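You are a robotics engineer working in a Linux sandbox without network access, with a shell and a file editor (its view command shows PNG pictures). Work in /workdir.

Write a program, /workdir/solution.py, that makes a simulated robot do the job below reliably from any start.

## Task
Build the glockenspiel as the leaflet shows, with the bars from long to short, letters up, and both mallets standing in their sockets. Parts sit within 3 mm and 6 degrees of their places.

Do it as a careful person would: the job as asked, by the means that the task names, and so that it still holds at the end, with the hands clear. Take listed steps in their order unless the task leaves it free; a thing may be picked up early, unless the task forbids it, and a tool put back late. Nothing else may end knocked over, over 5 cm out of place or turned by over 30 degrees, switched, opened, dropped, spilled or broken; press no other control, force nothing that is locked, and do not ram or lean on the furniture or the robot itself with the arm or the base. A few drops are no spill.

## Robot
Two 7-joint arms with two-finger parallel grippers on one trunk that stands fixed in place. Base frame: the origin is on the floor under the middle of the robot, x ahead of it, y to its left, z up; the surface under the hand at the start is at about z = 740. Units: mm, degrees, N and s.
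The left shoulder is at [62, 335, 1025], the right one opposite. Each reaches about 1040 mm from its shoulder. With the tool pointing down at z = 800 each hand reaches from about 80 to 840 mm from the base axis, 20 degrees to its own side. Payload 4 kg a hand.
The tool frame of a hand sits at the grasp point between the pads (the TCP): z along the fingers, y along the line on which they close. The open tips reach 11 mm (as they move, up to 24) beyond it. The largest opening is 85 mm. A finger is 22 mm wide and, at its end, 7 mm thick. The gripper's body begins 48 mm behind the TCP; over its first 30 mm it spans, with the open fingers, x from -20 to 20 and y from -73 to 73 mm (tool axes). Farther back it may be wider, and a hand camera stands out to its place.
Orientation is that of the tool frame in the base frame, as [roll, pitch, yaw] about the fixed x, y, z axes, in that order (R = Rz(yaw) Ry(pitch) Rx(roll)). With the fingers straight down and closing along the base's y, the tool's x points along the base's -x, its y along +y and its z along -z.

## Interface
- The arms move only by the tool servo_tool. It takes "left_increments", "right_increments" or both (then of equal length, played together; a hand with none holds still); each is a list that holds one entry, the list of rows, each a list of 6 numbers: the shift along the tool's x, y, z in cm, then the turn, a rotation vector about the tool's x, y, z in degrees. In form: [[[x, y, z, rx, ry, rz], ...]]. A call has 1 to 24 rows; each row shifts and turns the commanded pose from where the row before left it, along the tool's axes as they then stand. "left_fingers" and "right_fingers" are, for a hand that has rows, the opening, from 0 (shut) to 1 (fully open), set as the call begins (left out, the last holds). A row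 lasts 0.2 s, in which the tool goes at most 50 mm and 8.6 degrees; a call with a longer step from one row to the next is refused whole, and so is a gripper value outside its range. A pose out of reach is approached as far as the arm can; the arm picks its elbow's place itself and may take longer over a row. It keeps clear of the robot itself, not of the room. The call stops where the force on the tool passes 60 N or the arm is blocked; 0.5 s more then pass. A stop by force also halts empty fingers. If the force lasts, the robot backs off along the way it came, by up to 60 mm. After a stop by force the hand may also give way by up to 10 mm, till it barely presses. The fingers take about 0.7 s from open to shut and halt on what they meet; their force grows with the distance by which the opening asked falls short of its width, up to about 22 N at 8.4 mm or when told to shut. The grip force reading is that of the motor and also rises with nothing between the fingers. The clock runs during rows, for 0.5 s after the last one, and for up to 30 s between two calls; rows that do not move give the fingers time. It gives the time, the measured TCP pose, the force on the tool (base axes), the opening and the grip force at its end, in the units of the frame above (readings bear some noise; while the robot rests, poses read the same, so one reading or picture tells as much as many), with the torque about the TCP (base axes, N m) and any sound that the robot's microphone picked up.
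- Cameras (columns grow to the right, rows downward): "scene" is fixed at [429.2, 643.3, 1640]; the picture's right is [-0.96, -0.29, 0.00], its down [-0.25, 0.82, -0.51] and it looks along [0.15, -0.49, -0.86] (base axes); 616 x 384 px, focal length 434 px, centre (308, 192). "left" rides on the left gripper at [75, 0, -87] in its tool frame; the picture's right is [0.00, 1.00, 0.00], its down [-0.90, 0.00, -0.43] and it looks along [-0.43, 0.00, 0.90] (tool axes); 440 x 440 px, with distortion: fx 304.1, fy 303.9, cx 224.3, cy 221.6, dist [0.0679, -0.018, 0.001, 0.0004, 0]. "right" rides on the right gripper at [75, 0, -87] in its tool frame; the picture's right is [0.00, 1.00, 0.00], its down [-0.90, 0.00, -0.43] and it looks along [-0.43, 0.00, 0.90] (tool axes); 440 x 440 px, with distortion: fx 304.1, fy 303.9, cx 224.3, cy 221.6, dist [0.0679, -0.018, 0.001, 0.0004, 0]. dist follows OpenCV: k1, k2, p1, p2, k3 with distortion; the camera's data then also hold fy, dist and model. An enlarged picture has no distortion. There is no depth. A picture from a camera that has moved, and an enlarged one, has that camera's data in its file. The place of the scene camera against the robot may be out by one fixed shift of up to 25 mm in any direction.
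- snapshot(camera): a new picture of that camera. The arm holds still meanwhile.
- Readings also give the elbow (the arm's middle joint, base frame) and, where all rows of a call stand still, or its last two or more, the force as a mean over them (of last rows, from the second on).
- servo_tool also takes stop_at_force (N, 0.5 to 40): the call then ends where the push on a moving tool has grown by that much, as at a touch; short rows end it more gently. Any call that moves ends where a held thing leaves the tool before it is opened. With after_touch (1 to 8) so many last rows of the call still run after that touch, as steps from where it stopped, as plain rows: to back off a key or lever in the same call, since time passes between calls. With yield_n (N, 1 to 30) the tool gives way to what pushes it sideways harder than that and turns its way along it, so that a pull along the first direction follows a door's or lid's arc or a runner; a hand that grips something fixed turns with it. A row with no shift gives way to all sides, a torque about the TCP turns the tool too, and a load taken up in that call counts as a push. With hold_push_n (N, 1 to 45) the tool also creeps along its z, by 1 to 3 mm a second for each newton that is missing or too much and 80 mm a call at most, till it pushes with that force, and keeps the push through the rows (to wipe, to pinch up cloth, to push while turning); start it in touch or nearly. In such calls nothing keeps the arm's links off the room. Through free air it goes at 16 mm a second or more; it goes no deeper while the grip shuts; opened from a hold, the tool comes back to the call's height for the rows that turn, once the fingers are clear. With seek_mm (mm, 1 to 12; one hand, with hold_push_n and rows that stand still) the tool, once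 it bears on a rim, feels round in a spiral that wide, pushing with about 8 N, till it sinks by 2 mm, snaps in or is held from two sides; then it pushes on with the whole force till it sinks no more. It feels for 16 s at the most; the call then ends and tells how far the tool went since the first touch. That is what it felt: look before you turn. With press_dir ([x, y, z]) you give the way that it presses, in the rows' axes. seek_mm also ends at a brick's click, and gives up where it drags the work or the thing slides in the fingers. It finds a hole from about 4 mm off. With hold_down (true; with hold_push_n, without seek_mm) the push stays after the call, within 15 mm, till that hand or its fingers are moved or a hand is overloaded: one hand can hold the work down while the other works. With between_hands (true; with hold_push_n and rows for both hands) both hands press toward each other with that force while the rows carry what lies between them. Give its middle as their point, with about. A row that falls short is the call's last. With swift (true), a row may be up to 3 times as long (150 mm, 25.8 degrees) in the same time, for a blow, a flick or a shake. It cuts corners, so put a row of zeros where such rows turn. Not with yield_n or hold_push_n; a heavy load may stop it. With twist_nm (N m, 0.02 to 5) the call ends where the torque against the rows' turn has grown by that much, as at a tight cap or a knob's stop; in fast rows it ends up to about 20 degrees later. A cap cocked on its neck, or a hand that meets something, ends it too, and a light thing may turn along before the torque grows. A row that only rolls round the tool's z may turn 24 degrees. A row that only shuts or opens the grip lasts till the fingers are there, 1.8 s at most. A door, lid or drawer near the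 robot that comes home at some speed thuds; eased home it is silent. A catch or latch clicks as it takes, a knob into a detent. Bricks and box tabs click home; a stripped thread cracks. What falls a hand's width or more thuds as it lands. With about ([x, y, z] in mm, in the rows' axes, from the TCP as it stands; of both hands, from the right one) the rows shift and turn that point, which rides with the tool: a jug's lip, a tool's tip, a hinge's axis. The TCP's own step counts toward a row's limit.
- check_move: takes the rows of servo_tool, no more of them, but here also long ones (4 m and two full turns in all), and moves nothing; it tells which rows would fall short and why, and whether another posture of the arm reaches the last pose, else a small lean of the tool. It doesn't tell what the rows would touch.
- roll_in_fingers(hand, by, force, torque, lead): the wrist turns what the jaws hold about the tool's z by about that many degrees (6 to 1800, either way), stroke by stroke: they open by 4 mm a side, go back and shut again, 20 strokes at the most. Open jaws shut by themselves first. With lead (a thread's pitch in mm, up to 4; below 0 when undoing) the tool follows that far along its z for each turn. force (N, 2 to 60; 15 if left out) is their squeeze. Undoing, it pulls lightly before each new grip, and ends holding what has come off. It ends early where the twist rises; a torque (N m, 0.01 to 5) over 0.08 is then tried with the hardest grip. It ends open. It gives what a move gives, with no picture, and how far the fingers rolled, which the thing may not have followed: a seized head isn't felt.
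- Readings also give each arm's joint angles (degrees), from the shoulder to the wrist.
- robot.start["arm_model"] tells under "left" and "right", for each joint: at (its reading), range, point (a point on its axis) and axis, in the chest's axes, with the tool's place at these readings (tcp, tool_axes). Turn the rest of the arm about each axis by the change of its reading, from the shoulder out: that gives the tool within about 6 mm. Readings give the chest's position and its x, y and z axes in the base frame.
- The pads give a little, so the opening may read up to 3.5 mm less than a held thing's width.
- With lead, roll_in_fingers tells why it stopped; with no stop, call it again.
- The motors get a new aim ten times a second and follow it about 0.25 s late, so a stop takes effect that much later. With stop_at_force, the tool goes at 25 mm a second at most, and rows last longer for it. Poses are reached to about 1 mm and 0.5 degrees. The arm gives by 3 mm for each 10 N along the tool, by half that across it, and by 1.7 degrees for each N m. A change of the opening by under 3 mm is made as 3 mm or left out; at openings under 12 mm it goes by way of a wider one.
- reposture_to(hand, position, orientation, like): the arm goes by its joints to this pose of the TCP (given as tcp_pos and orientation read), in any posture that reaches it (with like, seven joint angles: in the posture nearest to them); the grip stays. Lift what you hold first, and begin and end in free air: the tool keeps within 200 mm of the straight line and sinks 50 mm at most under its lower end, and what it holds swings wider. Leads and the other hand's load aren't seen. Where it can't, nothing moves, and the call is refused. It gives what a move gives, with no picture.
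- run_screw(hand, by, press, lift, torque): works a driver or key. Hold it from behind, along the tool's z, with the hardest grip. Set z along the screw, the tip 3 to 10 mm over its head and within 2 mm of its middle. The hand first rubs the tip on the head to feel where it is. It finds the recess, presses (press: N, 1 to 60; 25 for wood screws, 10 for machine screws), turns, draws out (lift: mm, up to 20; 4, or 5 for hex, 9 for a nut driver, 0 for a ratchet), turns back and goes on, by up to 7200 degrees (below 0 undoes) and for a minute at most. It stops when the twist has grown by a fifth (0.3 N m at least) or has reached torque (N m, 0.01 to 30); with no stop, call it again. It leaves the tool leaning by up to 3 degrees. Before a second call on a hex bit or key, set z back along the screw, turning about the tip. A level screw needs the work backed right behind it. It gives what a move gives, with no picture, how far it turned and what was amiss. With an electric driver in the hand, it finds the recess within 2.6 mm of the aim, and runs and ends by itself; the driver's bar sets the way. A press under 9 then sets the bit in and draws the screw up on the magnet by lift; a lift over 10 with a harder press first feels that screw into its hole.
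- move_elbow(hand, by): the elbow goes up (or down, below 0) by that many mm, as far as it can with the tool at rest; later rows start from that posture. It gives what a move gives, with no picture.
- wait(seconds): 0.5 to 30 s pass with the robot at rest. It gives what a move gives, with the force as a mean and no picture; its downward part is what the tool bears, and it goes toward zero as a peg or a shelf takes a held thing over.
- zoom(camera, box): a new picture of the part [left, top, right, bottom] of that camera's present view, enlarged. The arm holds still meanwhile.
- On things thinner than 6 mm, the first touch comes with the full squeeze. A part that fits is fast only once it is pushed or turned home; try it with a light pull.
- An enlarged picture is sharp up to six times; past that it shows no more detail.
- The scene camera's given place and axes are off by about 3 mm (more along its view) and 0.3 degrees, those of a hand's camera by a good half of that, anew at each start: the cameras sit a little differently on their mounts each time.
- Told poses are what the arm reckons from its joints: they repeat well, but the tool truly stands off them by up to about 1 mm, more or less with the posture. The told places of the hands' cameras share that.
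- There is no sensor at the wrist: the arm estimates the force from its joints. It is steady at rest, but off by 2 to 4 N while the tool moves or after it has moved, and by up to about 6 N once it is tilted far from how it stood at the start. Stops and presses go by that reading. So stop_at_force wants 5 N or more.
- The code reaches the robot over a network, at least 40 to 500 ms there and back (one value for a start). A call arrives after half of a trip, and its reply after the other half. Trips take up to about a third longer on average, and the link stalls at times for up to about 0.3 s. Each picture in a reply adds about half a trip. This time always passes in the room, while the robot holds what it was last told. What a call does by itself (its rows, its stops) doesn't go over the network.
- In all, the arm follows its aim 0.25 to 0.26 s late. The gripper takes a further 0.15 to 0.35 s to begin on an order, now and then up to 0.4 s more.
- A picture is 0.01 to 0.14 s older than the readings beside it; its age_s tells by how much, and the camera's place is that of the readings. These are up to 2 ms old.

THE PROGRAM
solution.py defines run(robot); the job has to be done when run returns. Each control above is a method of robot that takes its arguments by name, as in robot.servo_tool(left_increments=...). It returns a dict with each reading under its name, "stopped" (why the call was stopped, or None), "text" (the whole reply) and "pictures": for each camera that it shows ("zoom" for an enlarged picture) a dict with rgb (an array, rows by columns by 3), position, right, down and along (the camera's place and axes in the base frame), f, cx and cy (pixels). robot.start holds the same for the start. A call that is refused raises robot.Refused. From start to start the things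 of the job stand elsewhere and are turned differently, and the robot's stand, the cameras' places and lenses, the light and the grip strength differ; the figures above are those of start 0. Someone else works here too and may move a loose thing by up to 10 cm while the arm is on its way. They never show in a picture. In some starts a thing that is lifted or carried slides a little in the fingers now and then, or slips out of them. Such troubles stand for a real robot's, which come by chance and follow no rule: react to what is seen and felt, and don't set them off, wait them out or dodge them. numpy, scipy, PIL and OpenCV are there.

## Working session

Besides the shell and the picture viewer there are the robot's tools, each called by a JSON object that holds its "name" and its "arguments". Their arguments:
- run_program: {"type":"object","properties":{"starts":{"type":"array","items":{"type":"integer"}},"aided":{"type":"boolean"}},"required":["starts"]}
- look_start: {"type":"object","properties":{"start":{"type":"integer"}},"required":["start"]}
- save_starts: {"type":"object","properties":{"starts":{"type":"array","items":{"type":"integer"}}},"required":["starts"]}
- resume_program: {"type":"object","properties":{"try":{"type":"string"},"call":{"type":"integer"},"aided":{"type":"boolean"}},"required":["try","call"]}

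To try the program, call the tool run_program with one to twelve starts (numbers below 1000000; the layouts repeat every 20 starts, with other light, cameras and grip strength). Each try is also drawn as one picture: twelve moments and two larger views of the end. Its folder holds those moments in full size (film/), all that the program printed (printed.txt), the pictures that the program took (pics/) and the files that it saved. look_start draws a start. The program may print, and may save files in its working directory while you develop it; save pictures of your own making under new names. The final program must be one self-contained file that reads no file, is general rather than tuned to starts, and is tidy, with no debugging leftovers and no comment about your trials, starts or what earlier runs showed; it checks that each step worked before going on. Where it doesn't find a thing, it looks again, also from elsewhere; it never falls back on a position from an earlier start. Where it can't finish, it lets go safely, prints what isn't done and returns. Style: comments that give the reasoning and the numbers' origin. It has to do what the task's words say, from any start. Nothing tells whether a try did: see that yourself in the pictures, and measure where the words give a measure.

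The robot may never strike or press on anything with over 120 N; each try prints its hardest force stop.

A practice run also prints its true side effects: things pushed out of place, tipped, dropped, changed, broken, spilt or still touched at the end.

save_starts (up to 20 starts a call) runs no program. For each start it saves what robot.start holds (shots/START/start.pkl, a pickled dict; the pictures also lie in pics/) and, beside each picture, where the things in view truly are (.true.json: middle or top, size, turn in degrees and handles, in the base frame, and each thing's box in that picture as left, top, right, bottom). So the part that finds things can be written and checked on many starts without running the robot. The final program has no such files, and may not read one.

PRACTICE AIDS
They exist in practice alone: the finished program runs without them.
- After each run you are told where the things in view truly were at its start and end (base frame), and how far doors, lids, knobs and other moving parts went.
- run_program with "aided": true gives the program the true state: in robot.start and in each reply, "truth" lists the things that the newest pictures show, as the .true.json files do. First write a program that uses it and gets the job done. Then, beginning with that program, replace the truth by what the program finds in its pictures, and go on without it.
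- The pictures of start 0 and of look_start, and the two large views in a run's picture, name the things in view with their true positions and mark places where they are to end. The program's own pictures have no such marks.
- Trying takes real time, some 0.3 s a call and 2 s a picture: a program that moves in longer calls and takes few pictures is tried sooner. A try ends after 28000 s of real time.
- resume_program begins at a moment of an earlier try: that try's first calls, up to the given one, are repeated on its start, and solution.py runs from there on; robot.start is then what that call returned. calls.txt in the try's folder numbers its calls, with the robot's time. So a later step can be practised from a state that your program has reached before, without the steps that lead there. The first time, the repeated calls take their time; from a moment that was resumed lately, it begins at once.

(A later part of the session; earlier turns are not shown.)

```bash
cd /workdir && cat src/3_arm.py
```

```text
# ---------------------------------------------------------------- moving

DOWN = pose(roll=180)       # a tool that points down on a part, with its camera towards the part's x


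class Setback(Exception):
    """A step did not work; the part is looked for and tried again."""


class FellShort(Setback):
    """An arm did not get to a pose."""


class Hindered(Setback):
    """The fingers did not get round a part."""


class Missing(Setback):
    """The whole table has been searched in vain."""


@contextmanager
def tolerated():
    """Reports a setback and goes on."""
    try:
        yield
    except Setback as setback:
        print(setback)


class Arm:
    CAMERA = np.array([75, 0, -87])     # in the tool's axes, from the robot's description
    # Balls (x, y, z, radius) in the tool's axes that stand for knuckles, body, camera and wrist.
    BULK = np.array([(0, 35, -45, 24), (0, -35, -45, 24), (0, 0, -90, 42), (80, 0, -95, 30),
                     (50, 0, -190, 40), (0, 0, -200, 50), (0, 0, -310, 55)])

    def __init__(self, robot, side):
        self.robot, self.side = robot, side
        model = robot.start['arm_model'][side]
        self.sense = np.sign(model['axis'][6][2])       # the arms are mirror images; the hands point down
        self.read(robot.start)
        self.aim = self.tool            # the commanded pose, from which the rows of each call go on
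        joints = np.array([*model['point'], model['tcp']])
        self.shoulder = robot.start['chest position'] + joints[1] @ robot.start['chest axes']
        self.upper, self.fore, self.hand = np.linalg.norm(np.diff(joints[[1, 3, 5, 7]], axis=0), axis=1)
        self.parking = pose(470, np.sign(self.shoulder[1]) * 460, TABLE + 260) @ DOWN    # high up before its shoulder
        self.white = white_point(robot.start['pictures'][side]['rgb'])
        self.mount = np.zeros(3)        # how far the camera is known to sit off its told place, in tool axes
        self.load = None                # (part, its pose in the tool's axes) while one is held

    def read(self, reply):
        roll, pitch, yaw = reply[f'{self.side}_orientation']
        self.tool = pose(*reply[f'{self.side}_tcp_pos'], yaw, pitch, roll)
        self.opening = reply[f'{self.side}_width']
        joints = reply[f'{self.side}_joint angles']
        self.bent_back = min(joints[1], joints[5]) < 0      # shoulder or wrist: their neighbours soon run out of turn
        self.last_joint = self.sense * joints[6]

    def picture(self, shot):
        shot = dict(shot, position=shot['position'] + self.tool[:3, :3] @ self.mount)
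        return Picture(shot, self.white, gripper_solids(self.tool, self.opening))

    def look(self, around=None):
        """A picture from this hand; or only the 80 pixels around a given one, enlarged."""
        if around is None:
            reply = self.robot.snapshot(camera=self.side)
        else:
            u, v = (int(c) for c in np.clip(around, 40, 399))
            reply = self.robot.zoom(camera=self.side, box=[u - 40, v - 40, u + 40, v + 40])
        if f'{self.side}_tcp_pos' in reply:
            self.read(reply)
        return self.picture(reply['pictures'][self.side if around is None else 'zoom'])

    def lower_camera(self, picture, error):
        """This picture, just taken, shows things too high by `error`.  Corrects it and all later ones."""
        self.mount += self.tool[:3, :3].T @ (0, 0, -error)
        picture.eye -= (0, 0, error)

    def wrist(self, tool):
        return apply(tool, (0, 0, -self.hand)) - self.shoulder

    def bearing(self, tool):
        x, y, _ = self.wrist(tool)
        return np.degrees(np.arctan2(y, x))

    def twist(self, tool, near=0.0):
        """About what the last joint reads at this pose: the hand's heading against the arm's."""
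        return near + wrap(heading(tool) - self.bearing(tool) - near)

    def strain(self, tool):
        """How awkward a pose is with the elbow up: 0 is easy, infinite is out of reach."""
        wrist = self.wrist(tool)
        span = np.linalg.norm(wrist)
        spare = self.upper + self.fore - span
        if spare < 14 or span < 255:        # the elbow bends from 2 to 145 degrees; this leaves a margin
            return np.inf
        out = wrist / span
        along = (self.upper ** 2 - self.fore ** 2 + span ** 2) / (2 * span)
        elbow = along * out + np.sqrt(self.upper ** 2 - along ** 2) * unit((0, 0, 1) - out[2] * out)
        forearm = unit(wrist - elbow)
        bend = np.degrees(np.arccos(forearm @ tool[:3, 2]))
        roll = np.degrees(np.arccos(np.clip(unit(np.cross(forearm, tool[:3, 2])) @ unit(np.cross((0, 0, 1), out)), -1, 1)))
        if bend > 110 or roll > 115:        # the wrist bends up to 117; more roll means passing its dead centre
            return np.inf
        # Near these limits the arm follows less exactly, or has to swing its elbow aside.
        return (max(0, 45 - spare) / 10 + max(0, 310 - span) / 30 + max(0, 30 - bend) / 10 + max(0, roll - 70) / 20
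                + max(0, abs(self.twist(tool)) - 135) / 15 + max(0, 60 - elbow[:2] @ unit(out[:2])) / 30)

    def way(self, a, b, stride, wound):
        """Evenly spaced poses from a to b, turning the way round that keeps the last joint in range."""
        wound = self.twist(a, wound)
        target = self.twist(b, wound)
        if abs(target) > max(190, abs(wound) + 5):      # the joint ends at 175, and the elbow's swing adds some 20
            target = wrap(target)
        swing = target - wound + wrap(self.bearing(b) - self.bearing(a))
        rest = offset(pose(yaw=swing) @ a, b)[3:]
        count = int(max(np.linalg.norm(b[:3, 3] - a[:3, 3]) / stride, (abs(swing) + np.linalg.norm(rest)) / 8)) + 1
        poses = []
        for t in np.arange(1, count + 1) / count:
            poses.append(pose(yaw=swing * t) @ a @ nudge(np.r_[0, 0, 0, rest * t]))
            poses[-1][:3, 3] = a[:3, 3] + t * (b[:3, 3] - a[:3, 3])
        return poses, target

    def servo(self, poses, opening=None, **options):
        """One call through these poses.  Gives why it stopped, or None."""
        rows = [(offset(a, b) / (10, 10, 10, 1, 1, 1)).tolist() for a, b in zip([self.aim, *poses], poses)]
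        options[f'{self.side}_increments'] = [rows]
        if opening is not None:
            options[f'{self.side}_fingers'] = float(np.clip(opening / 85, 0, 1))
        try:
            reply = self.robot.servo_tool(**options)
        except self.robot.Refused as refusal:
            raise Setback(f'the {self.side} arm refused a move: {refusal}')
        self.read(reply)
        aim, lag = poses[-1], offset(poses[-1], self.tool)
        give = 10 if 'stop_at_force' in options else 4      # an arm that presses on something lags without failing
        if reply['stopped'] or np.linalg.norm(lag[:3]) > give or np.linalg.norm(lag[3:]) > 2:
            # The robot takes its command back to where the tool got to on the way.
            nearest = min([self.aim, *poses], key=lambda p: np.linalg.norm(offset(p, self.tool) * (1, 1, 1, 5, 5, 5)))
            aim = nearest if np.linalg.norm(offset(nearest, self.tool)[3:]) < .6 else self.tool
            aim = aim.copy()
            aim[:3, 3] = self.tool[:3, 3]
        self.aim = aim
        return reply['stopped']

    def path(self, goals):
        """The poses from the present aim by way of each goal."""
        poses, wound = [self.aim], self.last_joint
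        for goal in goals:
            more, wound = self.way(poses[-1], goal, 32 if self.load else 45, wound)
            poses += more
        return poses[1:]

    def passable(self, goals):
        return all(np.isfinite(self.strain(tool)) for tool in self.path(goals))

    def move(self, *goals, opening=None):
        """Through free air, by way of each goal."""
        poses = self.path(goals)
        for rows in np.array_split(np.array(poses), -(-len(poses) // 24)):
            stopped = self.servo(list(rows), opening)
            self.check_load()
            miss = offset(self.aim, rows[-1])
            if not stopped and 0.01 < np.linalg.norm(miss * (1, 1, 1, 3, 3, 3)) < 20:     # a small miss can be made up
                stopped = self.servo([rows[-1]])
            if stopped or not np.allclose(self.aim, rows[-1]):
                raise FellShort(f'the {self.side} arm fell short of a pose: {stopped or "out of reach"}')
        # After a stop the true command is known only to a millimetre; over many moves the readings tell it.
        self.aim = self.aim @ nudge(.2 * offset(self.aim, self.tool))

    def reposture(self, goal, like=None):
        """By the joints to this pose, into the posture nearest to `like`, or else the plain one with the elbow up."""
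        like = like or (self.sense * self.bearing(goal), 10, 0, 100, 0, 70, self.sense * self.twist(goal))
        angles = Rotation.from_matrix(goal[:3, :3]).as_euler('xyz', degrees=True)
        try:
            self.read(self.robot.reposture_to(hand=self.side, position=goal[:3, 3].tolist(), orientation=angles.tolist(),
                                              like=[float(angle) for angle in like]))
        except self.robot.Refused as refusal:
            raise FellShort(f'the {self.side} arm refused a posture: {refusal}')
        self.aim = self.tool
        self.check_load()

    def follow(self, poses, force=7):
        """Slowly through these poses.  Tells whether something was touched first."""
        for first in range(0, len(poses), 24):
            if self.servo(poses[first:first + 24], stop_at_force=force):
                return True
        return False

    def feel(self, goal, stride, force=7):
        return self.follow(self.way(self.aim, goal, stride, self.last_joint)[0], force)

    def creep(self, goal, points):
        """Comes down the last 4 mm to the goal in short steps and steers out the joints' sticking (up to
        1 mm), so that the given points of the load stand true.  Gives the correction, in base axes."""
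        wanted, trim = apply(goal, points), np.eye(4)
        middle, arms = pose(*wanted.mean(0)), (wanted - wanted.mean(0))[:, :2]
        for height in (4, 2, 0, 0, 0):
            if self.follow([trim @ raised(goal, height)]):
                self.check_load()
                raise Setback('something is in the way')
            errors = (wanted - apply(self.tool, points))[:, :2]
            if height == 0 and np.linalg.norm(errors, axis=1).max() < .55:      # the joints slip in steps of twice that
                break
            turn = np.degrees((arms[:, 0] * errors[:, 1] - arms[:, 1] * errors[:, 0]).sum() / ((arms ** 2).sum() + 1))
            trim = middle @ pose(*.5 * errors.mean(0), 0, yaw=.5 * turn) @ np.linalg.inv(middle) @ trim
        return trim

    def grip(self, opening):
        self.servo([self.aim], opening)

    def check_load(self):
        if self.load and self.opening < self.load[0].width / 2:
            part, self.load = self.load[0], None
            raise Setback(f'the {part.name} slipped out of the fingers')
```

```bash
cd /workdir && cat src/1_parts.py
```

```text
"""Builds the glockenspiel in the leaflet's order: two pin rails, eleven bars, two mallets.

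Every fit has about half a millimetre of play, less than the error of the cameras' mounts.  So
the hand that holds a part also looks at it and at its place in one picture: the errors are the
same for both and drop out of the short move that is left.

Units are mm, degrees and N.  A pose is a 4 x 4 matrix.  A part's x runs along its length, its y
across it, where the fingers close, and its z up.
"""
from contextlib import contextmanager
from itertools import product

import cv2
import numpy as np
from scipy.spatial.transform import Rotation

TABLE = 740.0           # height of the table, from the robot's description
MAT, RIBS = 6.0, 14.0   # tops of the mats and of the ribs that the parts lie on, over the table

# The kit's sizes, measured in enlarged pictures taken from several sides.
PITCH = 24.5                                    # from pin to pin
WALL_TOP, DOWEL_TOP, DOWEL_X = 30.5, 47.0, 141.6
SOCKETS, SOCKET_TOP, SOCKET_DEPTH = ((85.15, 77.5), (129.85, 77.5)), 38.0, 31.0
RAIL_TOP, FELT_TOP, PIN_TOP = 12.0, 13.9, 29.0  # over the rail's underside
BAR_WIDTH, BAR_THICK = 20.0, 4.0
NODE = 0.276                                    # a bar's holes lie this share of its length off its middle
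HEAD_AT, HEAD_RADIUS, SHAFT_RADIUS = 165.0, 9.4, 3.0    # from the mallet's tip
SPREAD = NODE * 5 / PITCH                       # slope of a rail: each bar is 5 mm shorter than the last
RAIL_Y = NODE * 105                             # half the rails' distance under the middle bar

# Hue (degrees), its tolerance, and the ranges of saturation and brightness, once the table is white.
COLOURS = {
    'red': (1, 9, (.42, 1.1), (.1, 9)), 'orange': (26, 8, (.64, 1.1), (.2, 9)),
    'yellow': (49, 9, (.55, 1.1), (.2, 9)), 'green': (125, 22, (.33, 1.1), (.12, 9)),
    'teal': (184, 15, (.42, 1.1), (.12, 9)), 'blue': (222, 13, (.42, 1.1), (.12, 9)),
    'purple': (267, 20, (.33, 1.1), (.12, 9)), 'pale': (36, 14, (.13, .5), (.3, 9)),
    'brown': (15, 16, (.14, .75), (.08, .52)), 'dark': (0, 999, (-1, 2), (-1, .24)),
    'vivid': (0, 999, (.27, 1.1), (.1, 9)),
}
# Mixes of red, green and blue that fall off outwards at an edge; all zero stands for any change.
WARM, DARK, LIGHT, ANY = (.7, 0, -.7), (-.58, -.58, -.58), (.58, .58, .58), (0, 0, 0)


# ---------------------------------------------------------------- poses

def pose(x=0.0, y=0.0, z=0.0, yaw=0.0, pitch=0.0, roll=0.0):
    out = np.eye(4)
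    out[:3, :3] = Rotation.from_euler('xyz', [roll, pitch, yaw], degrees=True).as_matrix()
    out[:3, 3] = x, y, z
    return out


def nudge(step):
    """The pose of a shift and a rotation vector, given as six numbers."""
    out = pose(*step[:3])
    out[:3, :3] = Rotation.from_rotvec(step[3:], degrees=True).as_matrix()
    return out


def offset(a, b):
    """The six numbers that nudge pose a onto pose b, in a's axes."""
    d = np.linalg.inv(a) @ b
    return np.r_[d[:3, 3], Rotation.from_matrix(d[:3, :3]).as_rotvec(degrees=True)]


def apply(at, points):
    return np.asarray(points, float) @ at[:3, :3].T + at[:3, 3]


def raised(at, height):
    return pose(z=height) @ at


def heading(at):
    """Where x points on the table.  Taken from y, which stays level however far a hand leans."""
    level = np.cross(at[:3, 1], [0, 0, 1 if at[2, 2] > 0 else -1])
    return np.degrees(np.arctan2(level[1], level[0]))


def levelled(at):
    """The pose without its slope and its roll."""
    return pose(*at[:3, 3], np.degrees(np.arctan2(at[1, 0], at[0, 0])))


def squared(at):
    """The pose that a hand comes in square to.  The pads put a small roll right, and at more than
    25 degrees a knuckle would meet the table."""
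    roll, pitch, yaw = Rotation.from_matrix(at[:3, :3]).as_euler('xyz', degrees=True)
    return pose(*at[:3, 3], yaw, pitch, np.clip(roll, -25, 25) if abs(roll) > 10 else 0)


def aslant(at):
    """Whether a part slopes or rolls by twice as much as two wide views can tell."""
    return (np.abs(at[2, :2]) > np.sin(np.radians((6, 15)))).any()


def wrap(angle):
    return (angle + 180) % 360 - 180


def unit(v):
    v = np.asarray(v, float)
    return v / (np.linalg.norm(v, axis=-1, keepdims=True) + 1e-12)


# ---------------------------------------------------------------- shapes of the parts
# An outline is an array with a row per point: place, tangent, outward direction, colour mix.

def box(x, y, z, at=np.eye(4)):
    """A solid from its three spans, as (pose of its middle, half sizes)."""
    spans = np.array([x, y, z], float)
    return at @ pose(*spans.mean(1)), np.abs(spans[:, 1] - spans[:, 0]) / 2


def line(a, b, outward, mix, gap=3.0):
    a, b = np.array(a, float), np.array(b, float)
    n = max(2, int(np.linalg.norm(b - a) / gap))
    points = a + (b - a) * ((np.arange(n) + .5) / n)[:, None]
    return np.hstack([points, np.tile(np.r_[unit(b - a), outward, mix], (n, 1))])


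def arc(centre, radius, mix, n, start=(1, 0, 0), normal=(0, 0, 1), span=360):
    """Part of a circle, reaching equally far to both sides of the direction `start`."""
    u = unit(start)
    v = np.cross(unit(normal), u)
    a = np.radians(span * ((np.arange(n) + .5) / n - .5))[:, None]
    radial = np.cos(a) * u + np.sin(a) * v
    return np.hstack([np.array(centre) + radius * radial, np.cos(a) * v - np.sin(a) * u, radial, np.tile(mix, (n, 1))])


def rod(a, b, radius, eye, mix, gap=3.0):
    """The two flanks of a cylinder as the eye sees them."""
    a, b = np.array(a, float), np.array(b, float)
    side = unit(np.cross(b - a, eye - a))
    return np.vstack([line(a + s * radius * side, b + s * radius * side, s * side, mix, gap) for s in (1, -1)])


def slab(half_x, half_y, low, high, eye, mix, corner=1.0):
    """Rim of a plate.  Where the eye sees a side face, that face's lower edge is the rim."""
    rows = []
    for s in (1, -1):
        z = low if s * eye[1] > half_y else high
        rows.append(line((corner - half_x, s * half_y, z), (half_x - corner, s * half_y, z), (0, s, 0), mix))
        z = low if s * eye[0] > half_x else high
        rows.append(line((s * half_x, corner - half_y, z), (s * half_x, half_y - corner, z), (s, 0, 0), mix, 1.0))
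    return np.vstack(rows)


def moved(outline, at):
    turn = at[:3, :3].T
    return np.hstack([apply(at, outline[:, :3]), outline[:, 3:6] @ turn, outline[:, 6:9] @ turn, outline[:, 9:]])


def tint(colour):
    """The mix that measures how much of this colour a pixel has, whatever its grey."""
    rgb = cv2.cvtColor(np.float32([[[COLOURS[colour][0], 1, 1]]]), cv2.COLOR_HSV2RGB)[0, 0]
    return unit(rgb - rgb.mean())


class Shape:
    """solids: boxes that hide what is behind them.  patches: (colour, boxes), as seen from above.
    rests: heights of the origin when it lies on ribs, table or mat.  slope: its pitch on the table.
    flips, depth: the headings of a hand that takes it, and how far its tips go under the origin.
    landing: its pose as it is let go, in the axes of the pose that it then settles in."""
    solids = patches = holes = ()
    pinned, flips, slope, landing = False, (0, 180), 0.0, np.eye(4)

    def outline(self, eye):
        raise NotImplementedError

    def outline_at(self, at, eye, fitted=False):
        """Once a part is fitted, pins fill its holes and hide their rims."""
        rims = [] if fitted else [arc((x, 0, self.hole_top), self.hole_radius, self.hole_mix, 12) for x, _, _ in self.holes]
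        return moved(np.vstack([self.outline(apply(np.linalg.inv(at), eye)), *rims]), at)

    @property
    def ends(self):
        reach = [middle[0, 3] + s * half[0] for middle, half in self.solids for s in (1, -1)]
        return np.array([(min(reach), 0, 0), (max(reach), 0, 0)])

    def solids_at(self, at):
        return [(at @ middle, half) for middle, half in self.solids]


class Bar(Shape):
    """Origin in the middle of the underside; x towards the top of the letter."""
    width, depth, turns, rests = BAR_WIDTH, 4.5, np.arange(0, 180, 3), (RIBS, 0, MAT)

    def __init__(self, index, backlit=False):
        self.index, self.length = index, 130 - 5 * index
        self.colour = ('red', 'orange', 'yellow', 'green', 'teal', 'blue', 'purple')[index % 7]
        self.letter = 'CDEFGAB'[index % 7]
        self.name = f'{self.length} mm {self.colour} bar'
        self.holes = np.array([(s * NODE * self.length, 0, 0) for s in (1, -1)])
        self.mix = np.array(ANY) if backlit else tint(self.colour)
        self.hole_top, self.hole_radius, self.hole_mix = BAR_THICK, 2.45, -self.mix
        self.solids = [box((-self.length / 2, self.length / 2), (-10, 10), (0, BAR_THICK))]
        self.patches = [(self.colour, self.solids)]
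        # Its place on the frame, with the letter upright for a player who has the long bars on the left.
        self.seat = pose((index - 5) * PITCH, 0, WALL_TOP + FELT_TOP, yaw=90)

    def outline(self, eye):
        return slab(self.length / 2, BAR_WIDTH / 2, .3, BAR_THICK - .3, eye, self.mix, corner=3)


class Rail(Shape):
    """Origin in the middle of the underside.  The two rails are alike, and so are their ends."""
    name, width, turns, rests = 'pin rail', 13.8, np.arange(0, 180, 1.5), (RIBS, 0, MAT)
    depth = -2          # the tips have to stay over the wall that the rail comes to lie on
    pins, pinned = np.arange(-5, 6) * PITCH * np.hypot(1, SPREAD), True
    holes = np.array([(s * DOWEL_X * np.hypot(1, SPREAD), 0, 0) for s in (1, -1)])
    hole_top, hole_radius, hole_mix = RAIL_TOP, 3.25, DARK
    solids = [box((-152.5, 152.5), (-6.9, 6.9), (0, RAIL_TOP))]
    patches = [('red', [box((-134.8, 134.8), (-5, 5), (RAIL_TOP, FELT_TOP))])]
    seats = [pose(0, s * RAIL_Y, WALL_TOP, yaw=-s * np.degrees(np.arctan(SPREAD))) for s in (1, -1)]

    def outline(self, eye):
        rows = [slab(134.8, 5, RAIL_TOP, FELT_TOP, eye, tint('red'))]
        for x in self.pins:
            away = np.array([x - eye[0], -eye[1], 0]) + 1e-6
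            rows.append(arc((x, 0, PIN_TOP - 1.3), 1.9, DARK, 5, away, span=150))    # under the tip's chamfer
            rows.append(rod((x, 0, FELT_TOP), (x, 0, PIN_TOP - 2), 1.9, eye, DARK))
        return np.vstack(rows)


class RailByPin(Rail):
    """A rail that is taken by its middle pin, which is free whatever lies beside the rail."""
    width, flips, depth = 3.8, (90, 270), -FELT_TOP - 2


class FallenRail(Shape):
    """A rail on its side, with the pins along y.  Origin under the middle of its wooden body."""
    width = 3.8         # it is taken by its middle pin
    name, turns, rests, pinned = 'fallen pin rail', np.arange(0, 360, 1.5), (RIBS, 0, MAT), True
    rail = pose(0, -RAIL_TOP / 2, Rail.width / 2, roll=-90)     # the upright rail's axes
    solids = Rail().solids_at(rail)
    # Set on the edge of its base, 20 degrees short of upright (it would tip over at 43), it rights itself.
    landing = pose(0, Rail.width / 2, roll=-20) @ pose(0, -Rail.width / 2) @ np.linalg.inv(rail)
    patches = [('brown', solids), ('dark', [box((x - 2, x + 2), (9, 23), (5, 9)) for x in Rail.pins])]

    def outline(self, eye):
        body = slab(152.5, RAIL_TOP / 2, .3, Rail.width - .3, eye, WARM)
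        body[np.abs(body[:, 6]) > .5, 9:] = ANY     # the ends are often grey with glare
        rows = [body[body[:, 7] < .5]]      # the felt blurs the pins' side
        root, tip, z = FELT_TOP - RAIL_TOP / 2, PIN_TOP - RAIL_TOP / 2, Rail.width / 2
        for x in Rail.pins:
            rows += [rod((x, root + 2, z), (x, tip - 2, z), 1.9, eye, DARK), line((x - 1, tip, z), (x + 1, tip, z), (0, 1, 0), DARK)]
        return np.vstack(rows)


class Mallet(Shape):
    """Origin on the shaft, at the grip; x towards the head."""
    name, width, depth, turns = 'mallet', 2 * SHAFT_RADIUS, 9.5, np.arange(0, 360, 2)
    rests, slope = (RIBS + SHAFT_RADIUS, 6.9, MAT + 6.9), -2.2      # off the ribs, the head props the shaft up
    tip, head = np.array([-100.0, 0, 0]), np.array([HEAD_AT - 100, 0, 0])    # held near its balance point
    # The solids are inscribed in shaft and head, or they would hide the mallet's own outline.
    solids = [box((tip[0] + 4, head[0]), (-2, 2), (-2, 2)), box((head[0] - 5.4, head[0] + 5.4), (-5.4, 5.4), (-5.4, 5.4))]
    patches = [('pale', [box((tip[0], head[0] - 10), (-3, 3), (-1, 1))]),
               ('red', [box((head[0] - 8, head[0] + 8), (-8, 8), (-1, 1))])]

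    def outline(self, eye):
        sight = self.head - eye
        ball = arc(self.head, HEAD_RADIUS, tint('red'), 36, np.cross(sight, (0, 1, 0)), sight)
        end = self.tip + (.7, 0, 0)                 # the tip is rounded off
        far_side = np.cross((1, 0, 0), np.cross(eye - end, (1, 0, 0))) * np.sign(end[0] - eye[0])
        cap = arc(end, SHAFT_RADIUS - .2, ANY, 12, far_side, (1, 0, 0), span=110)
        cap[:, 6:9] = (-1, 0, 0)
        return np.vstack([ball, cap, rod(self.tip + (2, 0, 0), self.head - (12, 0, 0), SHAFT_RADIUS, eye, ANY)])


class Foot(Shape):
    """The lower end of an upright mallet, as far as it shows.  Origin on its axis, at the top of the socket."""
    name = "mallet's foot"

    def outline(self, eye):
        return np.vstack([arc((0, 0, .6), SHAFT_RADIUS - .1, LIGHT, 16, eye * (1, 1, 0), span=150),
                          rod((0, 0, 1), (0, 0, 12), SHAFT_RADIUS, eye, LIGHT, 1.0)])


class Frame(Shape):
    """The frame and what has been put on it.  Origin on the table, under the middle bar; x towards
    the short bars, y towards the sockets."""
    name, turns, rests = 'frame', np.arange(0, 360, 3), (0,)

    def __init__(self):
        self.fitted = []        # (part, its pose on the frame)

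    @property
    def solids(self):
        walls = [box((-152, 152), (-6.5 * s, 10.2 * s), (-WALL_TOP, -.5), seat) for s, seat in zip((1, -1), Rail.seats)]
        gaps = [box(part.ends[:, 0], (-PITCH / 2, PITCH / 2), (0, 3), at)       # between the bars it is too dark to see
                for part, at in self.fitted if isinstance(part, Bar)]
        return walls + gaps + self.posts + [solid for part, at in self.fitted for solid in part.solids_at(at)]

    @property
    def posts(self):
        return [box((x - 7, x + 7), (y - 7, y + 7), (SOCKET_TOP - 18, SOCKET_TOP - 1)) for x, y in SOCKETS]

    @property
    def patches(self):
        trough_and_plate = [box((-152, 152), (-28, 28), (0, 5)), box((74, 142), (28, 92), (0, 5))]
        return [('vivid', self.solids + trough_and_plate)]

    def outline(self, eye):
        rows = []
        for s, bare in ((1, len(self.fitted) < 1), (-1, len(self.fitted) < 2)):
            for end, out, mix in ((152.7, 1, WARM), (133, -1, LIGHT)):
                y = RAIL_Y - SPREAD * s * end - 8
                rows.append(line((s * end, -y, WALL_TOP - .2), (s * end, y, WALL_TOP - .2), (s * out, 0, 0), mix, y / 8))
            # The sockets' plate blurs a wall's outer edge, and a rail covers its inner one.
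            for ends, y, out, mix in (((-151, 70 if s > 0 else 151), 10.7, 1, WARM), ((-131, 131), -7, -1, LIGHT))[:1 + bare]:
                a, b = ((x, s * (RAIL_Y - SPREAD * x + y), WALL_TOP - .2) for x in ends)
                rows.append(line(a, b, (0, s * out, 0), mix))
        # Where the eye sees a wall's outer face, there is wood on both sides of the edge.
        rows = [row for row in rows if not (np.allclose(row[0, 9:], WARM) and (eye - row[0, :3]) @ row[0, 6:9] > 10)]
        for x, y in SOCKETS:
            away = np.array([x - eye[0], y - eye[1], 0])
            rows.append(arc((x, y, SOCKET_TOP), 10.3, DARK, 18, away, span=190))
            if not any(np.allclose(at[:2, 3], (x, y)) for _, at in self.fitted):
                rows.append(arc((x, y, SOCKET_TOP - .5), 3.7, DARK, 12))
        # Bars and mallets have play, which would blur a close measurement.
        kinds = (Rail, Bar) if eye[2] > 250 else Rail
        return np.vstack(rows + [part.outline_at(at, eye, fitted=True) for part, at in self.fitted if isinstance(part, kinds)])
```

```bash
cd /workdir && cat src/2_vision.py src/debug.py
```

```text
# ---------------------------------------------------------------- seeing

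def finger_reach(opening):
    """How far the finger tips stand beyond the TCP; they swing back on an arc as they open."""
    return float(np.interp(opening, [0, 20, 30, 43, 60, 85], [24.2, 24.0, 23.4, 22.2, 19.2, 11.0]))


def gripper_solids(tool, opening):
    """Pads, finger backs, links and palm, a little enlarged, for what they hide from the camera."""
    tip, gap = finger_reach(opening), opening / 2
    solids = [box((-21, 21), (-75, 75), (-78, -47), tool)]
    for s in (1, -1):
        solids += [box((-11.5, 11.5), (s * (gap + .3), s * (gap + 8)), (tip - 38, tip + .5), tool),
                   box((-9, 9), (s * (gap + 3), s * (gap + 18)), (tip - 50, tip - 6), tool),
                   box((-16, 16), (s * (gap / 2 + 3), s * (gap + 48)), (-48, tip - 42), tool)]
    return solids


class Picture:
    """A hand camera's picture as a plain pinhole view, with the colour cast taken out."""

    def __init__(self, shot, white, blockers):
        self.f, self.centre = shot['f'], np.array([shot['cx'], shot['cy']], float)
        rgb = np.asarray(shot['rgb'])
        if shot.get('dist') is not None:
            lens = np.array([[self.f, 0, shot['cx']], [0, shot.get('fy', self.f), shot['cy']], [0, 0, 1]])
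            ideal = lens.copy()
            ideal[1, 1] = self.f
            maps = cv2.initUndistortRectifyMap(lens, np.array(shot['dist']), None, ideal, rgb.shape[1::-1], cv2.CV_32F)
            rgb = cv2.remap(rgb, *maps, cv2.INTER_CUBIC)
        self.rgb = (rgb / (255 * white)).astype(np.float32)
        self.size = np.array(rgb.shape[1::-1])
        self.eye = np.array(shot['position'], float)
        self.axes = np.array([shot['right'], shot['down'], shot['along']], float)
        self.blockers = blockers
        self.stale = []         # places that this picture shows a part at, which has since gone
        self.hsv = cv2.cvtColor(cv2.GaussianBlur(self.rgb, (0, 0), .7), cv2.COLOR_RGB2HSV)

    def project(self, points):
        local = (points - self.eye) @ self.axes.T
        return self.centre + self.f * local[..., :2] / np.maximum(local[..., 2:], 1)

    def sample(self, image, points):
        """The image's values at a 2-D array of points in space."""
        return cv2.remap(image, self.project(points).astype(np.float32), None, cv2.INTER_LINEAR)

    def slid(self, at, height):
        """The pose at another height on the same line of sight."""
        return pose(*(height - at[2, 3]) * (self.eye - at[:3, 3]) / (self.eye[2] - at[2, 3])) @ at

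    def likeness(self, colour):
        """For each pixel, from 0 to 1, how well it has this colour."""
        hue, spread, *ranges = COLOURS[colour]
        like = np.clip(2 - np.abs(wrap(self.hsv[..., 0] - hue)) / spread * 1.5, 0, 1)
        for channel, (low, high) in zip((1, 2), ranges):
            value = self.hsv[..., channel]
            like *= np.clip(np.minimum(value - low, high - value) / .08 + .5, 0, 1)
        return like.astype(np.float32)

    def shows(self, points, solids=()):
        """Which points lie inside the picture with none of the solids in the line of sight."""
        uv = self.project(points)
        clear = ((uv > 8) & (uv < self.size - 9)).all(1)
        start = points + 2 * unit(self.eye - points)    # off the surface that the point itself lies on
        for middle, half in [*self.blockers, *solids]:
            back = np.linalg.inv(middle)
            a = apply(back, start)
            ray = apply(back, self.eye) - a + 1e-9
            near, far = np.sort([(-half - a) / ray, (half - a) / ray], axis=0)
            clear &= np.maximum(near.max(1), 0) > np.minimum(far.min(1), 1)
        return clear

    def edges(self, shape, at, solids):
        """Visible outline points: in the shape's axes, in the picture, their outward normals, their mixes."""
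        outline = shape.outline_at(at, self.eye)
        outline = outline[self.shows(outline[:, :3], [*solids, *shape.solids_at(at)])]
        points = outline[:, :3]
        uv = self.project(points)
        normal = unit(self.project(points + .1 * outline[:, 3:6]) - uv)[:, ::-1] * (1, -1)
        normal *= np.sign(((self.project(points + .1 * outline[:, 6:9]) - uv) * normal).sum(1))[:, None]
        return apply(np.linalg.inv(at), points), uv, normal, outline[:, 9:]


def contrast(fall, mix):
    """Strength of an edge from the fall of red, green and blue across it.  A change of grey alone may be a shadow."""
    return np.where(mix.any(-1), (fall * mix).sum(-1), np.linalg.norm(fall - .7 * fall.mean(-1, keepdims=True), axis=-1))


def search(picture, shape, count):
    """Rough poses (x, y, yaw): where the shape's colours fill its footprint and stop around it."""
    cell = 2.5
    xs, ys = np.arange(120, 950, cell), np.arange(-680, 680, cell)      # all that the arms can reach
    layers = []
    for colour, boxes in shape.patches:
        z = TABLE + shape.rests[0] + np.mean([middle[2, 3] for middle, _ in boxes])
        grid = np.stack([*np.meshgrid(xs, ys), np.full((len(ys), len(xs)), z)], -1)
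        layers.append(picture.sample(cv2.GaussianBlur(picture.likeness(colour), (0, 0), .8), grid))
    corners = np.array([(1, 1, 0), (1, -1, 0), (-1, -1, 0), (-1, 1, 0)])
    prints = [np.array([apply(middle, corners * half)[:, :2] for middle, half in boxes]) / cell
              for _, boxes in shape.patches]
    reach = int(max(np.linalg.norm(p, axis=2).max() for p in prints)) + 8
    best, best_turn = np.zeros_like(layers[0]), np.zeros_like(layers[0])
    for turn in shape.turns:
        score = 0
        for layer, quads in zip(layers, prints):
            inside = np.zeros((2 * reach + 1,) * 2, np.uint8)
            for quad in quads @ pose(yaw=turn)[:2, :2].T + reach:
                cv2.fillConvexPoly(inside, np.int32(np.round(quad * 16)), 1, shift=4)
            around = cv2.dilate(inside, np.ones((9, 9), np.uint8)) - cv2.dilate(inside, np.ones((3, 3), np.uint8))
            score = score + cv2.filter2D(layer, -1, np.float32(inside / inside.sum() - around / around.sum()),
                                         borderType=cv2.BORDER_CONSTANT) / len(layers)
        best_turn[score > best] = turn
        best = np.maximum(best, score)
    found = []
    while len(found) < count and best.max() > .2:       # a fifth of a clean match is worth a closer look
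        row, column = np.unravel_index(best.argmax(), best.shape)
        found.append(pose(xs[column], ys[row], TABLE + shape.rests[0], best_turn[row, column]))
        for quad in prints[0] @ found[-1][:2, :2].T + (column, row):    # the next one has to lie elsewhere
            cv2.fillConvexPoly(best, np.int32(quad), 0)
            cv2.polylines(best, [np.int32(quad)], True, 0, 7)
    if isinstance(shape, FallenRail):       # its shadow is as dark as its pins
        found += [at @ pose(yaw=180) for at in found]
    return found


def stepped(at, steps, points):
    """Where a shape's points come to lie for each of many steps (rows of six numbers) from a pose."""
    turns = at[:3, :3] @ Rotation.from_rotvec(steps[:, 3:], degrees=True).as_matrix()
    return points @ turns.transpose(0, 2, 1) + apply(at, steps[:, :3])[:, None]


def edge_scores(picture, shape, at, steps, solids=()):
    """For each step from the pose, from 0 to 1, how much contrast there is on the outline."""
    points, _, normal, mix = picture.edges(shape, at, solids)
    if len(points) < 10:
        return np.zeros(len(steps))
    keep = slice(None, None, len(points) // 200 + 1)
    uv = picture.project(stepped(at, steps, points[keep])).astype(np.float32)
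    soft = cv2.GaussianBlur(picture.rgb, (0, 0), 1.3)
    inner, outer = (cv2.remap(soft, uv + np.float32(s * normal[keep]), None, cv2.INTER_LINEAR, borderMode=cv2.BORDER_REPLICATE)
                    for s in (-1.5, 1.5))
    return np.tanh(np.maximum(contrast(inner - outer, mix[keep]), 0) / .08).mean(1)     # no strong edge outvotes the rest


def colour_scores(picture, shape, at, steps):
    """For each step from the pose, how well the shape's colours reach up to its rim and stop there."""
    along, ends = np.linspace(-1, 1, 12), np.linspace(-.7, .7, 4)
    kinds = [np.array([(x, y, 1) for x in along for y in (-1, 1)]), np.array([(x, y, 1) for x in (-1, 1) for y in ends])]
    score = np.zeros(len(steps))
    for colour, boxes in shape.patches:
        layer = cv2.GaussianBlur(picture.likeness(colour), (0, 0), 1.5)
        for rim in kinds:       # sides and ends count alike
            inner, outer = (np.vstack([apply(middle, rim * (half + (grow, grow, 0))) for middle, half in boxes]) for grow in (-2, 3))
            seen = picture.shows(apply(at, outer))
            if seen.any():
                score += (picture.sample(layer, stepped(at, steps, inner[seen]))
                          - picture.sample(layer, stepped(at, steps, outer[seen]))).mean(1)
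    return score / (2 * len(shape.patches))


def align(picture, shape, at, ranges, solids=()):
    """Tries a grid of poses within +- ranges (six numbers); gives the one with most contrast on the outline."""
    points, uv, _, _ = picture.edges(shape, at, solids)
    if len(points) < 10:
        return at
    axes = []
    for k, span in enumerate(ranges):       # steps that move the outline by about two pixels
        speed = np.percentile(np.linalg.norm(picture.project(apply(at @ nudge(np.eye(6)[k]), points)) - uv, axis=1), 80)
        axes.append(np.linspace(-span, span, 2 * min(int(np.ceil(span * speed / 2)), 14) + 1))
    steps = np.stack(np.meshgrid(*axes), -1).reshape(-1, 6)
    return at @ nudge(steps[edge_scores(picture, shape, at, steps, solids).argmax()])


def fit(picture, shape, at, doubts, solids=()):
    """Pulls the outline onto the nearest edges.  doubts: how far off each of the six numbers may be.
    Gives the pose and its quality: the share of the visible outline that then lies on an edge.  The long
    sides alone would also match a part that is shifted or longer, so ends and holes are counted apart."""
    start, prior = at, 1 / np.maximum(doubts, 1e-3) ** 2
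    soft = cv2.GaussianBlur(picture.rgb, (0, 0), .6)
    for window in (4, 3, 2.5, 2.5, 2.5):    # pixels searched to each side
        points, uv, normal, mix = picture.edges(shape, at, solids)
        if len(points) < 25:
            return start, 0.0
        ticks = np.arange(-window - 1, window + 1.01, .25)
        profile = cv2.remap(soft, np.float32(uv[:, None] + normal[:, None] * ticks[:, None]), None, cv2.INTER_CUBIC)
        strength, ticks = contrast(profile[:, :-8] - profile[:, 8:], mix[:, None]), ticks[4:-4]
        peak = strength.argmax(1)
        found = (strength.max(1) > .025) & (peak > 0) & (peak < len(ticks) - 1)     # stands out from the grain
        before, top, after = (strength[np.arange(len(peak)), np.clip(peak + k, 0, len(ticks) - 1)] for k in (-1, 0, 1))
        gaps = ticks[peak] + .125 * (after - before) / np.maximum(2 * top - before - after, 1e-6)
        slopes = np.transpose([((picture.project(apply(at @ nudge(step), points)) - uv) * normal).sum(1) / .01
                               for step in np.eye(6) * .01])
        step = np.zeros(6)
        for _ in range(8):      # stray edges lose their weight; neighbours err together, so each counts as 1 pixel
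            weights = found / (1 + ((gaps - slopes @ step) / (window / 5)) ** 2)
            step = np.linalg.solve(slopes.T * weights @ slopes + np.diag(prior),
                                   slopes.T * weights @ gaps - prior * offset(start, at))
        at = at @ nudge(step)
    play = .5 * np.hypot(slopes[:, 0], slopes[:, 1])        # half a millimetre, in pixels
    good = found & (np.abs(gaps - slopes @ step) < .5 + play)
    crosswise = np.abs(slopes[:, 0]) > np.abs(slopes[:, 1])
    return at, float(min(good[kind].sum() / max(kind.sum(), 8) for kind in (crosswise, ~crosswise)))


def refine(picture, shape, at, ranges, doubts, solids=()):
    """Grid search, then fit.  A row of pins also matches one pin farther on, so that is tried too."""
    shifts = (0, PITCH, -PITCH) if shape.pinned else (0,)
    return max((fit(picture, shape, align(picture, shape, at @ pose(x), ranges, solids), doubts, solids) for x in shifts),
               key=lambda found: found[1] + edge_scores(picture, shape, found[0], np.zeros((1, 6)), solids)[0])


def filled(picture, shape, at, solids=()):
    """The share of the shape's visible top that has its main colour, in its worst third."""
    colour, boxes = shape.patches[0]
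    spots = np.stack(np.meshgrid(np.linspace(-.9, .9, 15), (-.5, .5), 1, indexing='ij'), -1).reshape(-1, 3)
    points = np.vstack([apply(at @ middle, spots * half) for middle, half in boxes])
    points = points[picture.shows(points, solids)]
    if len(points) < 6:
        return 0.0
    like = picture.sample(picture.likeness(colour), points[None])[0]
    return float(min(third.mean() for third in np.array_split(like, 3)))


def letter_side(picture, bar, at):
    """+1 or -1: whether the top of the bar's letter points along x or against it.  0: no letter shows."""
    up, left = np.meshgrid(np.arange(9, -9, -.25), np.arange(8, -8, -.25), indexing='ij')
    patch = picture.sample(picture.rgb, apply(at, np.stack([up, left, np.full_like(up, BAR_THICK)], -1)))
    # White strokes show best in the channel that the bar lacks.  Whatever is wider than 6 mm is glare.
    ink = cv2.morphologyEx(cv2.GaussianBlur(patch.min(2), (0, 0), 1), cv2.MORPH_TOPHAT, np.ones((25, 25)))
    drawn = cv2.putText(np.zeros((80, 80), np.uint8), bar.letter, (15, 60), cv2.FONT_HERSHEY_SIMPLEX, 2, 255, 9)
    x, y, width, height = cv2.boundingRect(drawn)
    letter = cv2.resize(np.float32(drawn[y:y + height, x:x + width]), (round(47.5 * width / height), 44))     # 11 mm high
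    letter = cv2.GaussianBlur(np.pad(letter, 6), (0, 0), 2)
    upright, turned = (cv2.matchTemplate(ink, view, cv2.TM_CCOEFF_NORMED).max() for view in (letter, letter[::-1, ::-1].copy()))
    return 0 if max(upright, turned) < .55 else 1 if upright >= turned else -1


def rating(picture, shape, at, quality):
    """A match's quality, lowered for wrong colours and for what is hidden: that may be something else."""
    in_view = picture.shows(shape.outline_at(at, picture.eye)[:, :3]).mean()
    return quality * (1 + in_view) / 2 * min(filled(picture, shape, at) / .5, 1)


def locate(picture, shape, count=3):
    """The poses at which this picture shows the shape lying flat, as (rating, pose)."""
    found = []
    for rough in search(picture, shape, count):
        tries = []
        for rest in shape.rests:
            ranges = (20, 20, 0, 0, 0, 6) if isinstance(shape, Frame) else (14, 6, 0, 0, 0, 3)  # tall walls blur a footprint
            tries.append(refine(picture, shape, picture.slid(rough, TABLE + rest), ranges, (5, 5, 3, 0, 0, 3)))
            if tries[-1][1] > .85:
                break
        # One view hardly tells the height, so the ribs get the benefit of the doubt.
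        at, quality = max(tries, key=lambda t: t[1] + .15 * (t is tries[0]))
        found.append((rating(picture, shape, at, quality), at))
    return [(score, at) for score, at in found if score > .6]


def hunt(pictures, shape, count=4):
    """The poses at which two pictures agree on the shape, at any height and slope, as (rating, pose).
    Random poses are drawn along the first picture's line of sight, then again and again round the best ones."""
    found, random = [], np.random.default_rng(0)
    for rough in search(pictures[0], shape, count):
        sight = offset(rough, pictures[0].slid(rough, rough[2, 3] + 1))
        swing = np.degrees(2 / np.ptp(shape.ends[:, 0]))        # what moves an end by a millimetre
        roll = 20 if isinstance(shape, Bar) else 0 if isinstance(shape, Mallet) else 6
        steps = (random.normal(size=(4000, 6)) * (12, 2, 0, roll, 12 * swing, 4 * swing)
                 + np.outer(random.uniform(0, 70, 4000) - shape.rests[0], sight))       # up to the tops of the pins
        at = rough
        for _ in range(12):
            scores = [colour_scores(picture, shape, at, steps) + edge_scores(picture, shape, at, steps) for picture in pictures]
            score = np.mean(scores, 0) + np.min(scores, 0)      # a match in one picture alone is worth little
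            # Flat is likelier than aslant, and nothing lies in the table or floats over the pins.
            origin, up = stepped(at, steps, np.array([(0, 0, 0), (0, 0, 1)])).transpose(1, 0, 2)
            score -= .3 * np.linalg.norm((up - origin)[:, :2], axis=1)
            ends = stepped(at, steps, shape.ends)[..., 2].min(1) - TABLE
            score -= np.abs(ends - np.clip(ends, -4, 65)) / 10
            best = steps[np.argsort(-score)[:60]]
            start, at = at, at @ nudge(best[0])
            best = np.array([offset(at, start @ nudge(step)) for step in best])
            steps = random.multivariate_normal(np.zeros(6), best.T @ best / len(best), 1000)
            steps[0] = 0
        scores = [rating(picture, shape, *fit(picture, shape, at, (1, 1, 1, 1, 1, 1))) for picture in pictures]
        found.append((np.mean(scores) * (min(scores) > .3), at if aslant(at) else levelled(at)))
    return found


def white_point(rgb):
    """The camera's colour cast, from the white table that fills the brighter part of a wide view."""
    pixels = np.asarray(rgb, float).reshape(-1, 3)
    level = pixels.min(1)
    white = np.median(pixels[(level >= np.percentile(level, 75)) & (level <= np.percentile(level, 95))], axis=0)
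    return white / white.mean()




# ================= development hooks (not part of the final program)
import pickle as _pk, sys as _sys, traceback as _tb, builtins as _bi, time as _time
_L = open('log.txt', 'w'); _N = [0]; _ST = {'t': 0, 'calls': 0, 'truth': None}
def _log(*a):
    _bi.print('%5.0f' % _ST['t'], *a, file=_L, flush=True)
def print(*a):
    _log('PRINT', *a); _bi.print(*a)
def _desc(s): return (type(s).__name__, getattr(s, 'index', None), [(_desc(p), a) for p, a in getattr(s, 'fitted', [])])
def _mk(d): return globals()[d[0]](*([d[1]] if d[1] is not None else []))
def _f(v): return '[' + ' '.join('%.2f' % x for x in v) + ']'
def _p(T): return '[%.1f %.1f %.1f|%.1f %.1f %.1f]' % (*T[:3, 3], *Rotation.from_matrix(T[:3, :3]).as_euler('xyz', degrees=True))
_look = Arm.look
def _look2(self, around=None):
    pic = _look(self, around); _N[0] += 1; pic.n = _N[0]
    d = dict(pic.__dict__); d['rgb'] = np.float16(d['rgb']); d.pop('hsv'); d['tool'] = self.tool; d['opening'] = self.opening
    _pk.dump(d, open('p%03d.pkl' % pic.n, 'wb')); _log('look', pic.n, self.side, _p(self.tool), self.opening)
    return pic
Arm.look = _look2
_fit = fit; _FITS = []
def fit(picture, shape, at, doubts, solids=()):
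    out, q = _fit(picture, shape, at, doubts, solids); n = getattr(picture, 'n', 0); fr = _sys._getframe(1)
    while fr.f_code.co_name in ('refine', '<genexpr>', '<listcomp>'): fr = fr.f_back
    who = fr.f_code.co_name
    if who not in ('locate', 'hunt'): _log('  fit', n, who, shape.name, 'q=%.2f' % q, _p(out), 'moved', _f(offset(at, out)))
    _FITS.append((n, who, _desc(shape), at, out, q, list(solids), doubts))
    return out, q
_servo = Arm.servo
def _servo2(self, poses, opening=None, **o):
    s = _servo(self, poses, opening, **o); r = self._reply
    _log('servo', _ST['calls'], _sys._getframe(1).f_code.co_name, self.side[0], len(poses), _p(self.tool), 'lag', _f(offset(poses[-1], self.tool)), 'w', self.opening,
         'F', r[self.side + '_contact_force'], 'q', [int(x) for x in r[self.side + '_joint angles']], 'ey', int(r[self.side + '_elbow'][1]), s or '', [l for l in r['text'].split('\n') if 'sound' in l or 'heard' in l] or '')
    return s
Arm.servo = _servo2
_read = Arm.read
def _read2(self, reply):
    self._reply = reply; _ST['t'] = reply.get('t', _ST['t']); _read(self, reply)
Arm.read = _read2
def _trace(name):
    f = getattr(Builder, name)
    def g(self, *a, **k):
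        if name in ('put_on', 'insert'):
            _ST.setdefault('states', {})[_ST['calls']] = _pk.dumps(dict(frame_at=self.frame_at, fitted=[(_desc(p), x) for p, x in self.frame.fitted], back=self.back, active=self.active and self.active.side,
                arms=[dict(mount=m.mount, white=m.white, aim=m.aim, load=m.load and (_desc(m.load[0]), m.load[1])) for m in self.arms], start={k: v for k, v in _ST['start'].items() if k != 'pictures'}))
            _log('STATE', _ST['calls'], name)
        _log('>>', name, *[getattr(x, 'name', getattr(x, 'side', '')) for x in a]); r = f(self, *a, **k)
        if name == 'see_load': _log('   held', _p(a[0].load[1]), 'mount', _f(a[0].mount))
        elif name == 'free_spots': _log('   plan spots', len(r), r and _p(r[0]))
        elif name == 'plan': _log('   plan', r and r[0].side, r and _p(r[1]))
        elif isinstance(r, (bool, np.bool_)): _log('<<', name, r)
        return r
    setattr(Builder, name, g)
for _n in ('put_on', 'inspect', 'lay_down', 'turn_over', 'find', 'shift', 'seize', 'free_spots', 'shows_seated', 'thread', 'swing_on', 'put_back', 'drag', 'park', 'pick', 'insert', 'seated', 'see_load', 'plan', 'survey'): _trace(_n)
class _Count:
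    def __init__(s, r): s.r = r; s.start = r.start; s.Refused = r.Refused
    def __getattr__(s, k):
        f = getattr(s.r, k)
        def g(**a):
            _ST['calls'] += 1; r = f(**a)
            if r.get('truth'): _ST['truth'] = r['truth']
            return r
        return g
_insert = Builder.insert
def _truth(part):
    T = _ST['truth'] or []; T = T['things'] if isinstance(T, dict) else T
    for t in T:
        if (t['size'][1] == part.length and 'bar' in t['name'] if isinstance(part, Bar) else part.name.split()[-1] in t['name'] and 'board' not in t['name']):
            _log('  TRUTH', t['name'], t['centre'], t['size'], {k: v for k, v in t.items() if k not in ('name', 'centre', 'size', 'box')})
def _insert2(self, arm, part, seat, attempt):
    n = _ST['step']
    if 'DROPS' in globals() and n in DROPS and n not in _ST.setdefault('dropped', set()):
        _ST['dropped'].add(n); rng = np.random.default_rng(int(abs(self.frame_at[0, 3]) * 1000) + n)
        hold = np.linalg.inv(arm.load[1]); turn = self.placing(arm, part, seat, hold)[1]
        goal = self.outlook(part, self.frame_at @ seat @ turn @ hold)
        way = arm.way(*(lifted(t, self.safe_height(arm)) for t in (arm.aim, goal)), 10, arm.last_joint)[0]
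        far = rng.uniform(*globals().get('SPAN', (0, 220)))
        k = int(np.argmin([abs(np.linalg.norm((w - way[0])[:3, 3]) - far) for w in way]))
        arm.move(lifted(arm.aim, self.safe_height(arm)), way[k]); _log('DROP', k, len(way), _p(arm.tool @ arm.load[1]))
        arm.servo([arm.aim], part.width + 14); arm.servo([arm.aim], 0); arm.check_load()
    return _insert(self, arm, part, seat, attempt)
Builder.insert = _insert2
_put_on = Builder.put_on
def _put_on2(self, part, seat):
    global letter_side
    n = _ST['step'] = _ST.get('step', len(self.frame.fitted) - 1) + 1
    if n in globals().get('FLIPS', ()):
        _, at = self.find([part]); self.rest = home = raised(levelled(at), TABLE + RIBS - at[2, 3]); keep = letter_side; self.homes = [home]
        try:
            _log('DROP flip'); self.turn_over(part, home)
        except Setback as s: self.clear_up(part, s)
        letter_side = keep
    ok = _put_on(self, part, seat)
    if not ok and 'DROPS' in globals() and n > 1: _log('PRINT FAILED', part.name); return not self.active.load
    return ok
Builder.put_on = _put_on2
_find = Builder.find
def _find2(self, shapes, near=None):
    try: return _find(self, shapes, near)
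    finally:
        if near is not None and shapes[0] is not self.frame: _truth(shapes[0])
Builder.find = _find2
_hunt = hunt
def hunt(pictures, shape, count=4):
    r = _hunt(pictures, shape, count); _log('  hunt', [p.n for p in pictures], shape.name, *['%.2f %s' % (q, _p(a)) for q, a in r if q > .3]); return r
_run = run
def run(robot):
    t0 = _time.time()
    robot = _Count(robot)
    if 'RESUME' in globals():
        S = _pk.loads(_pk.load(open(RESUME[0] + '/states.pkl', 'rb'))[RESUME[1]]); _ST['calls'] = RESUME[1]
        st = dict(S['start']); st.update(robot.wait(seconds=.5)); st['pictures'] = {h: robot.snapshot(camera=h)['pictures'][h] for h in ('left', 'right')}
        robot.start = st; init = Builder.__init__
        def init2(self, r):
            init(self, r); self.frame_at, self.back = S['frame_at'], S['back']; self.frame.fitted = [(_mk(d), x) for d, x in S['fitted']]
            for m, d in zip(self.arms, S['arms']):
                m.mount, m.white, m.aim, m.load = d['mount'], d['white'], d['aim'], d['load'] and (_mk(d['load'][0]), d['load'][1])
                if m.side == S['active']: self.active = m
            self.sights = []; self.standing = [x for p, x in self.frame.fitted if isinstance(p, Mallet)]
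        Builder.__init__ = init2
    _ST['start'] = robot.start
    try: _run(robot)
    except Exception: _log(_tb.format_exc()); _bi.print(_tb.format_exc()[-150:])
    _pk.dump(_FITS, open('fits.pkl', 'wb')); _pk.dump(_ST.get('states'), open('states.pkl', 'wb')); _log('real', _time.time() - t0)
```

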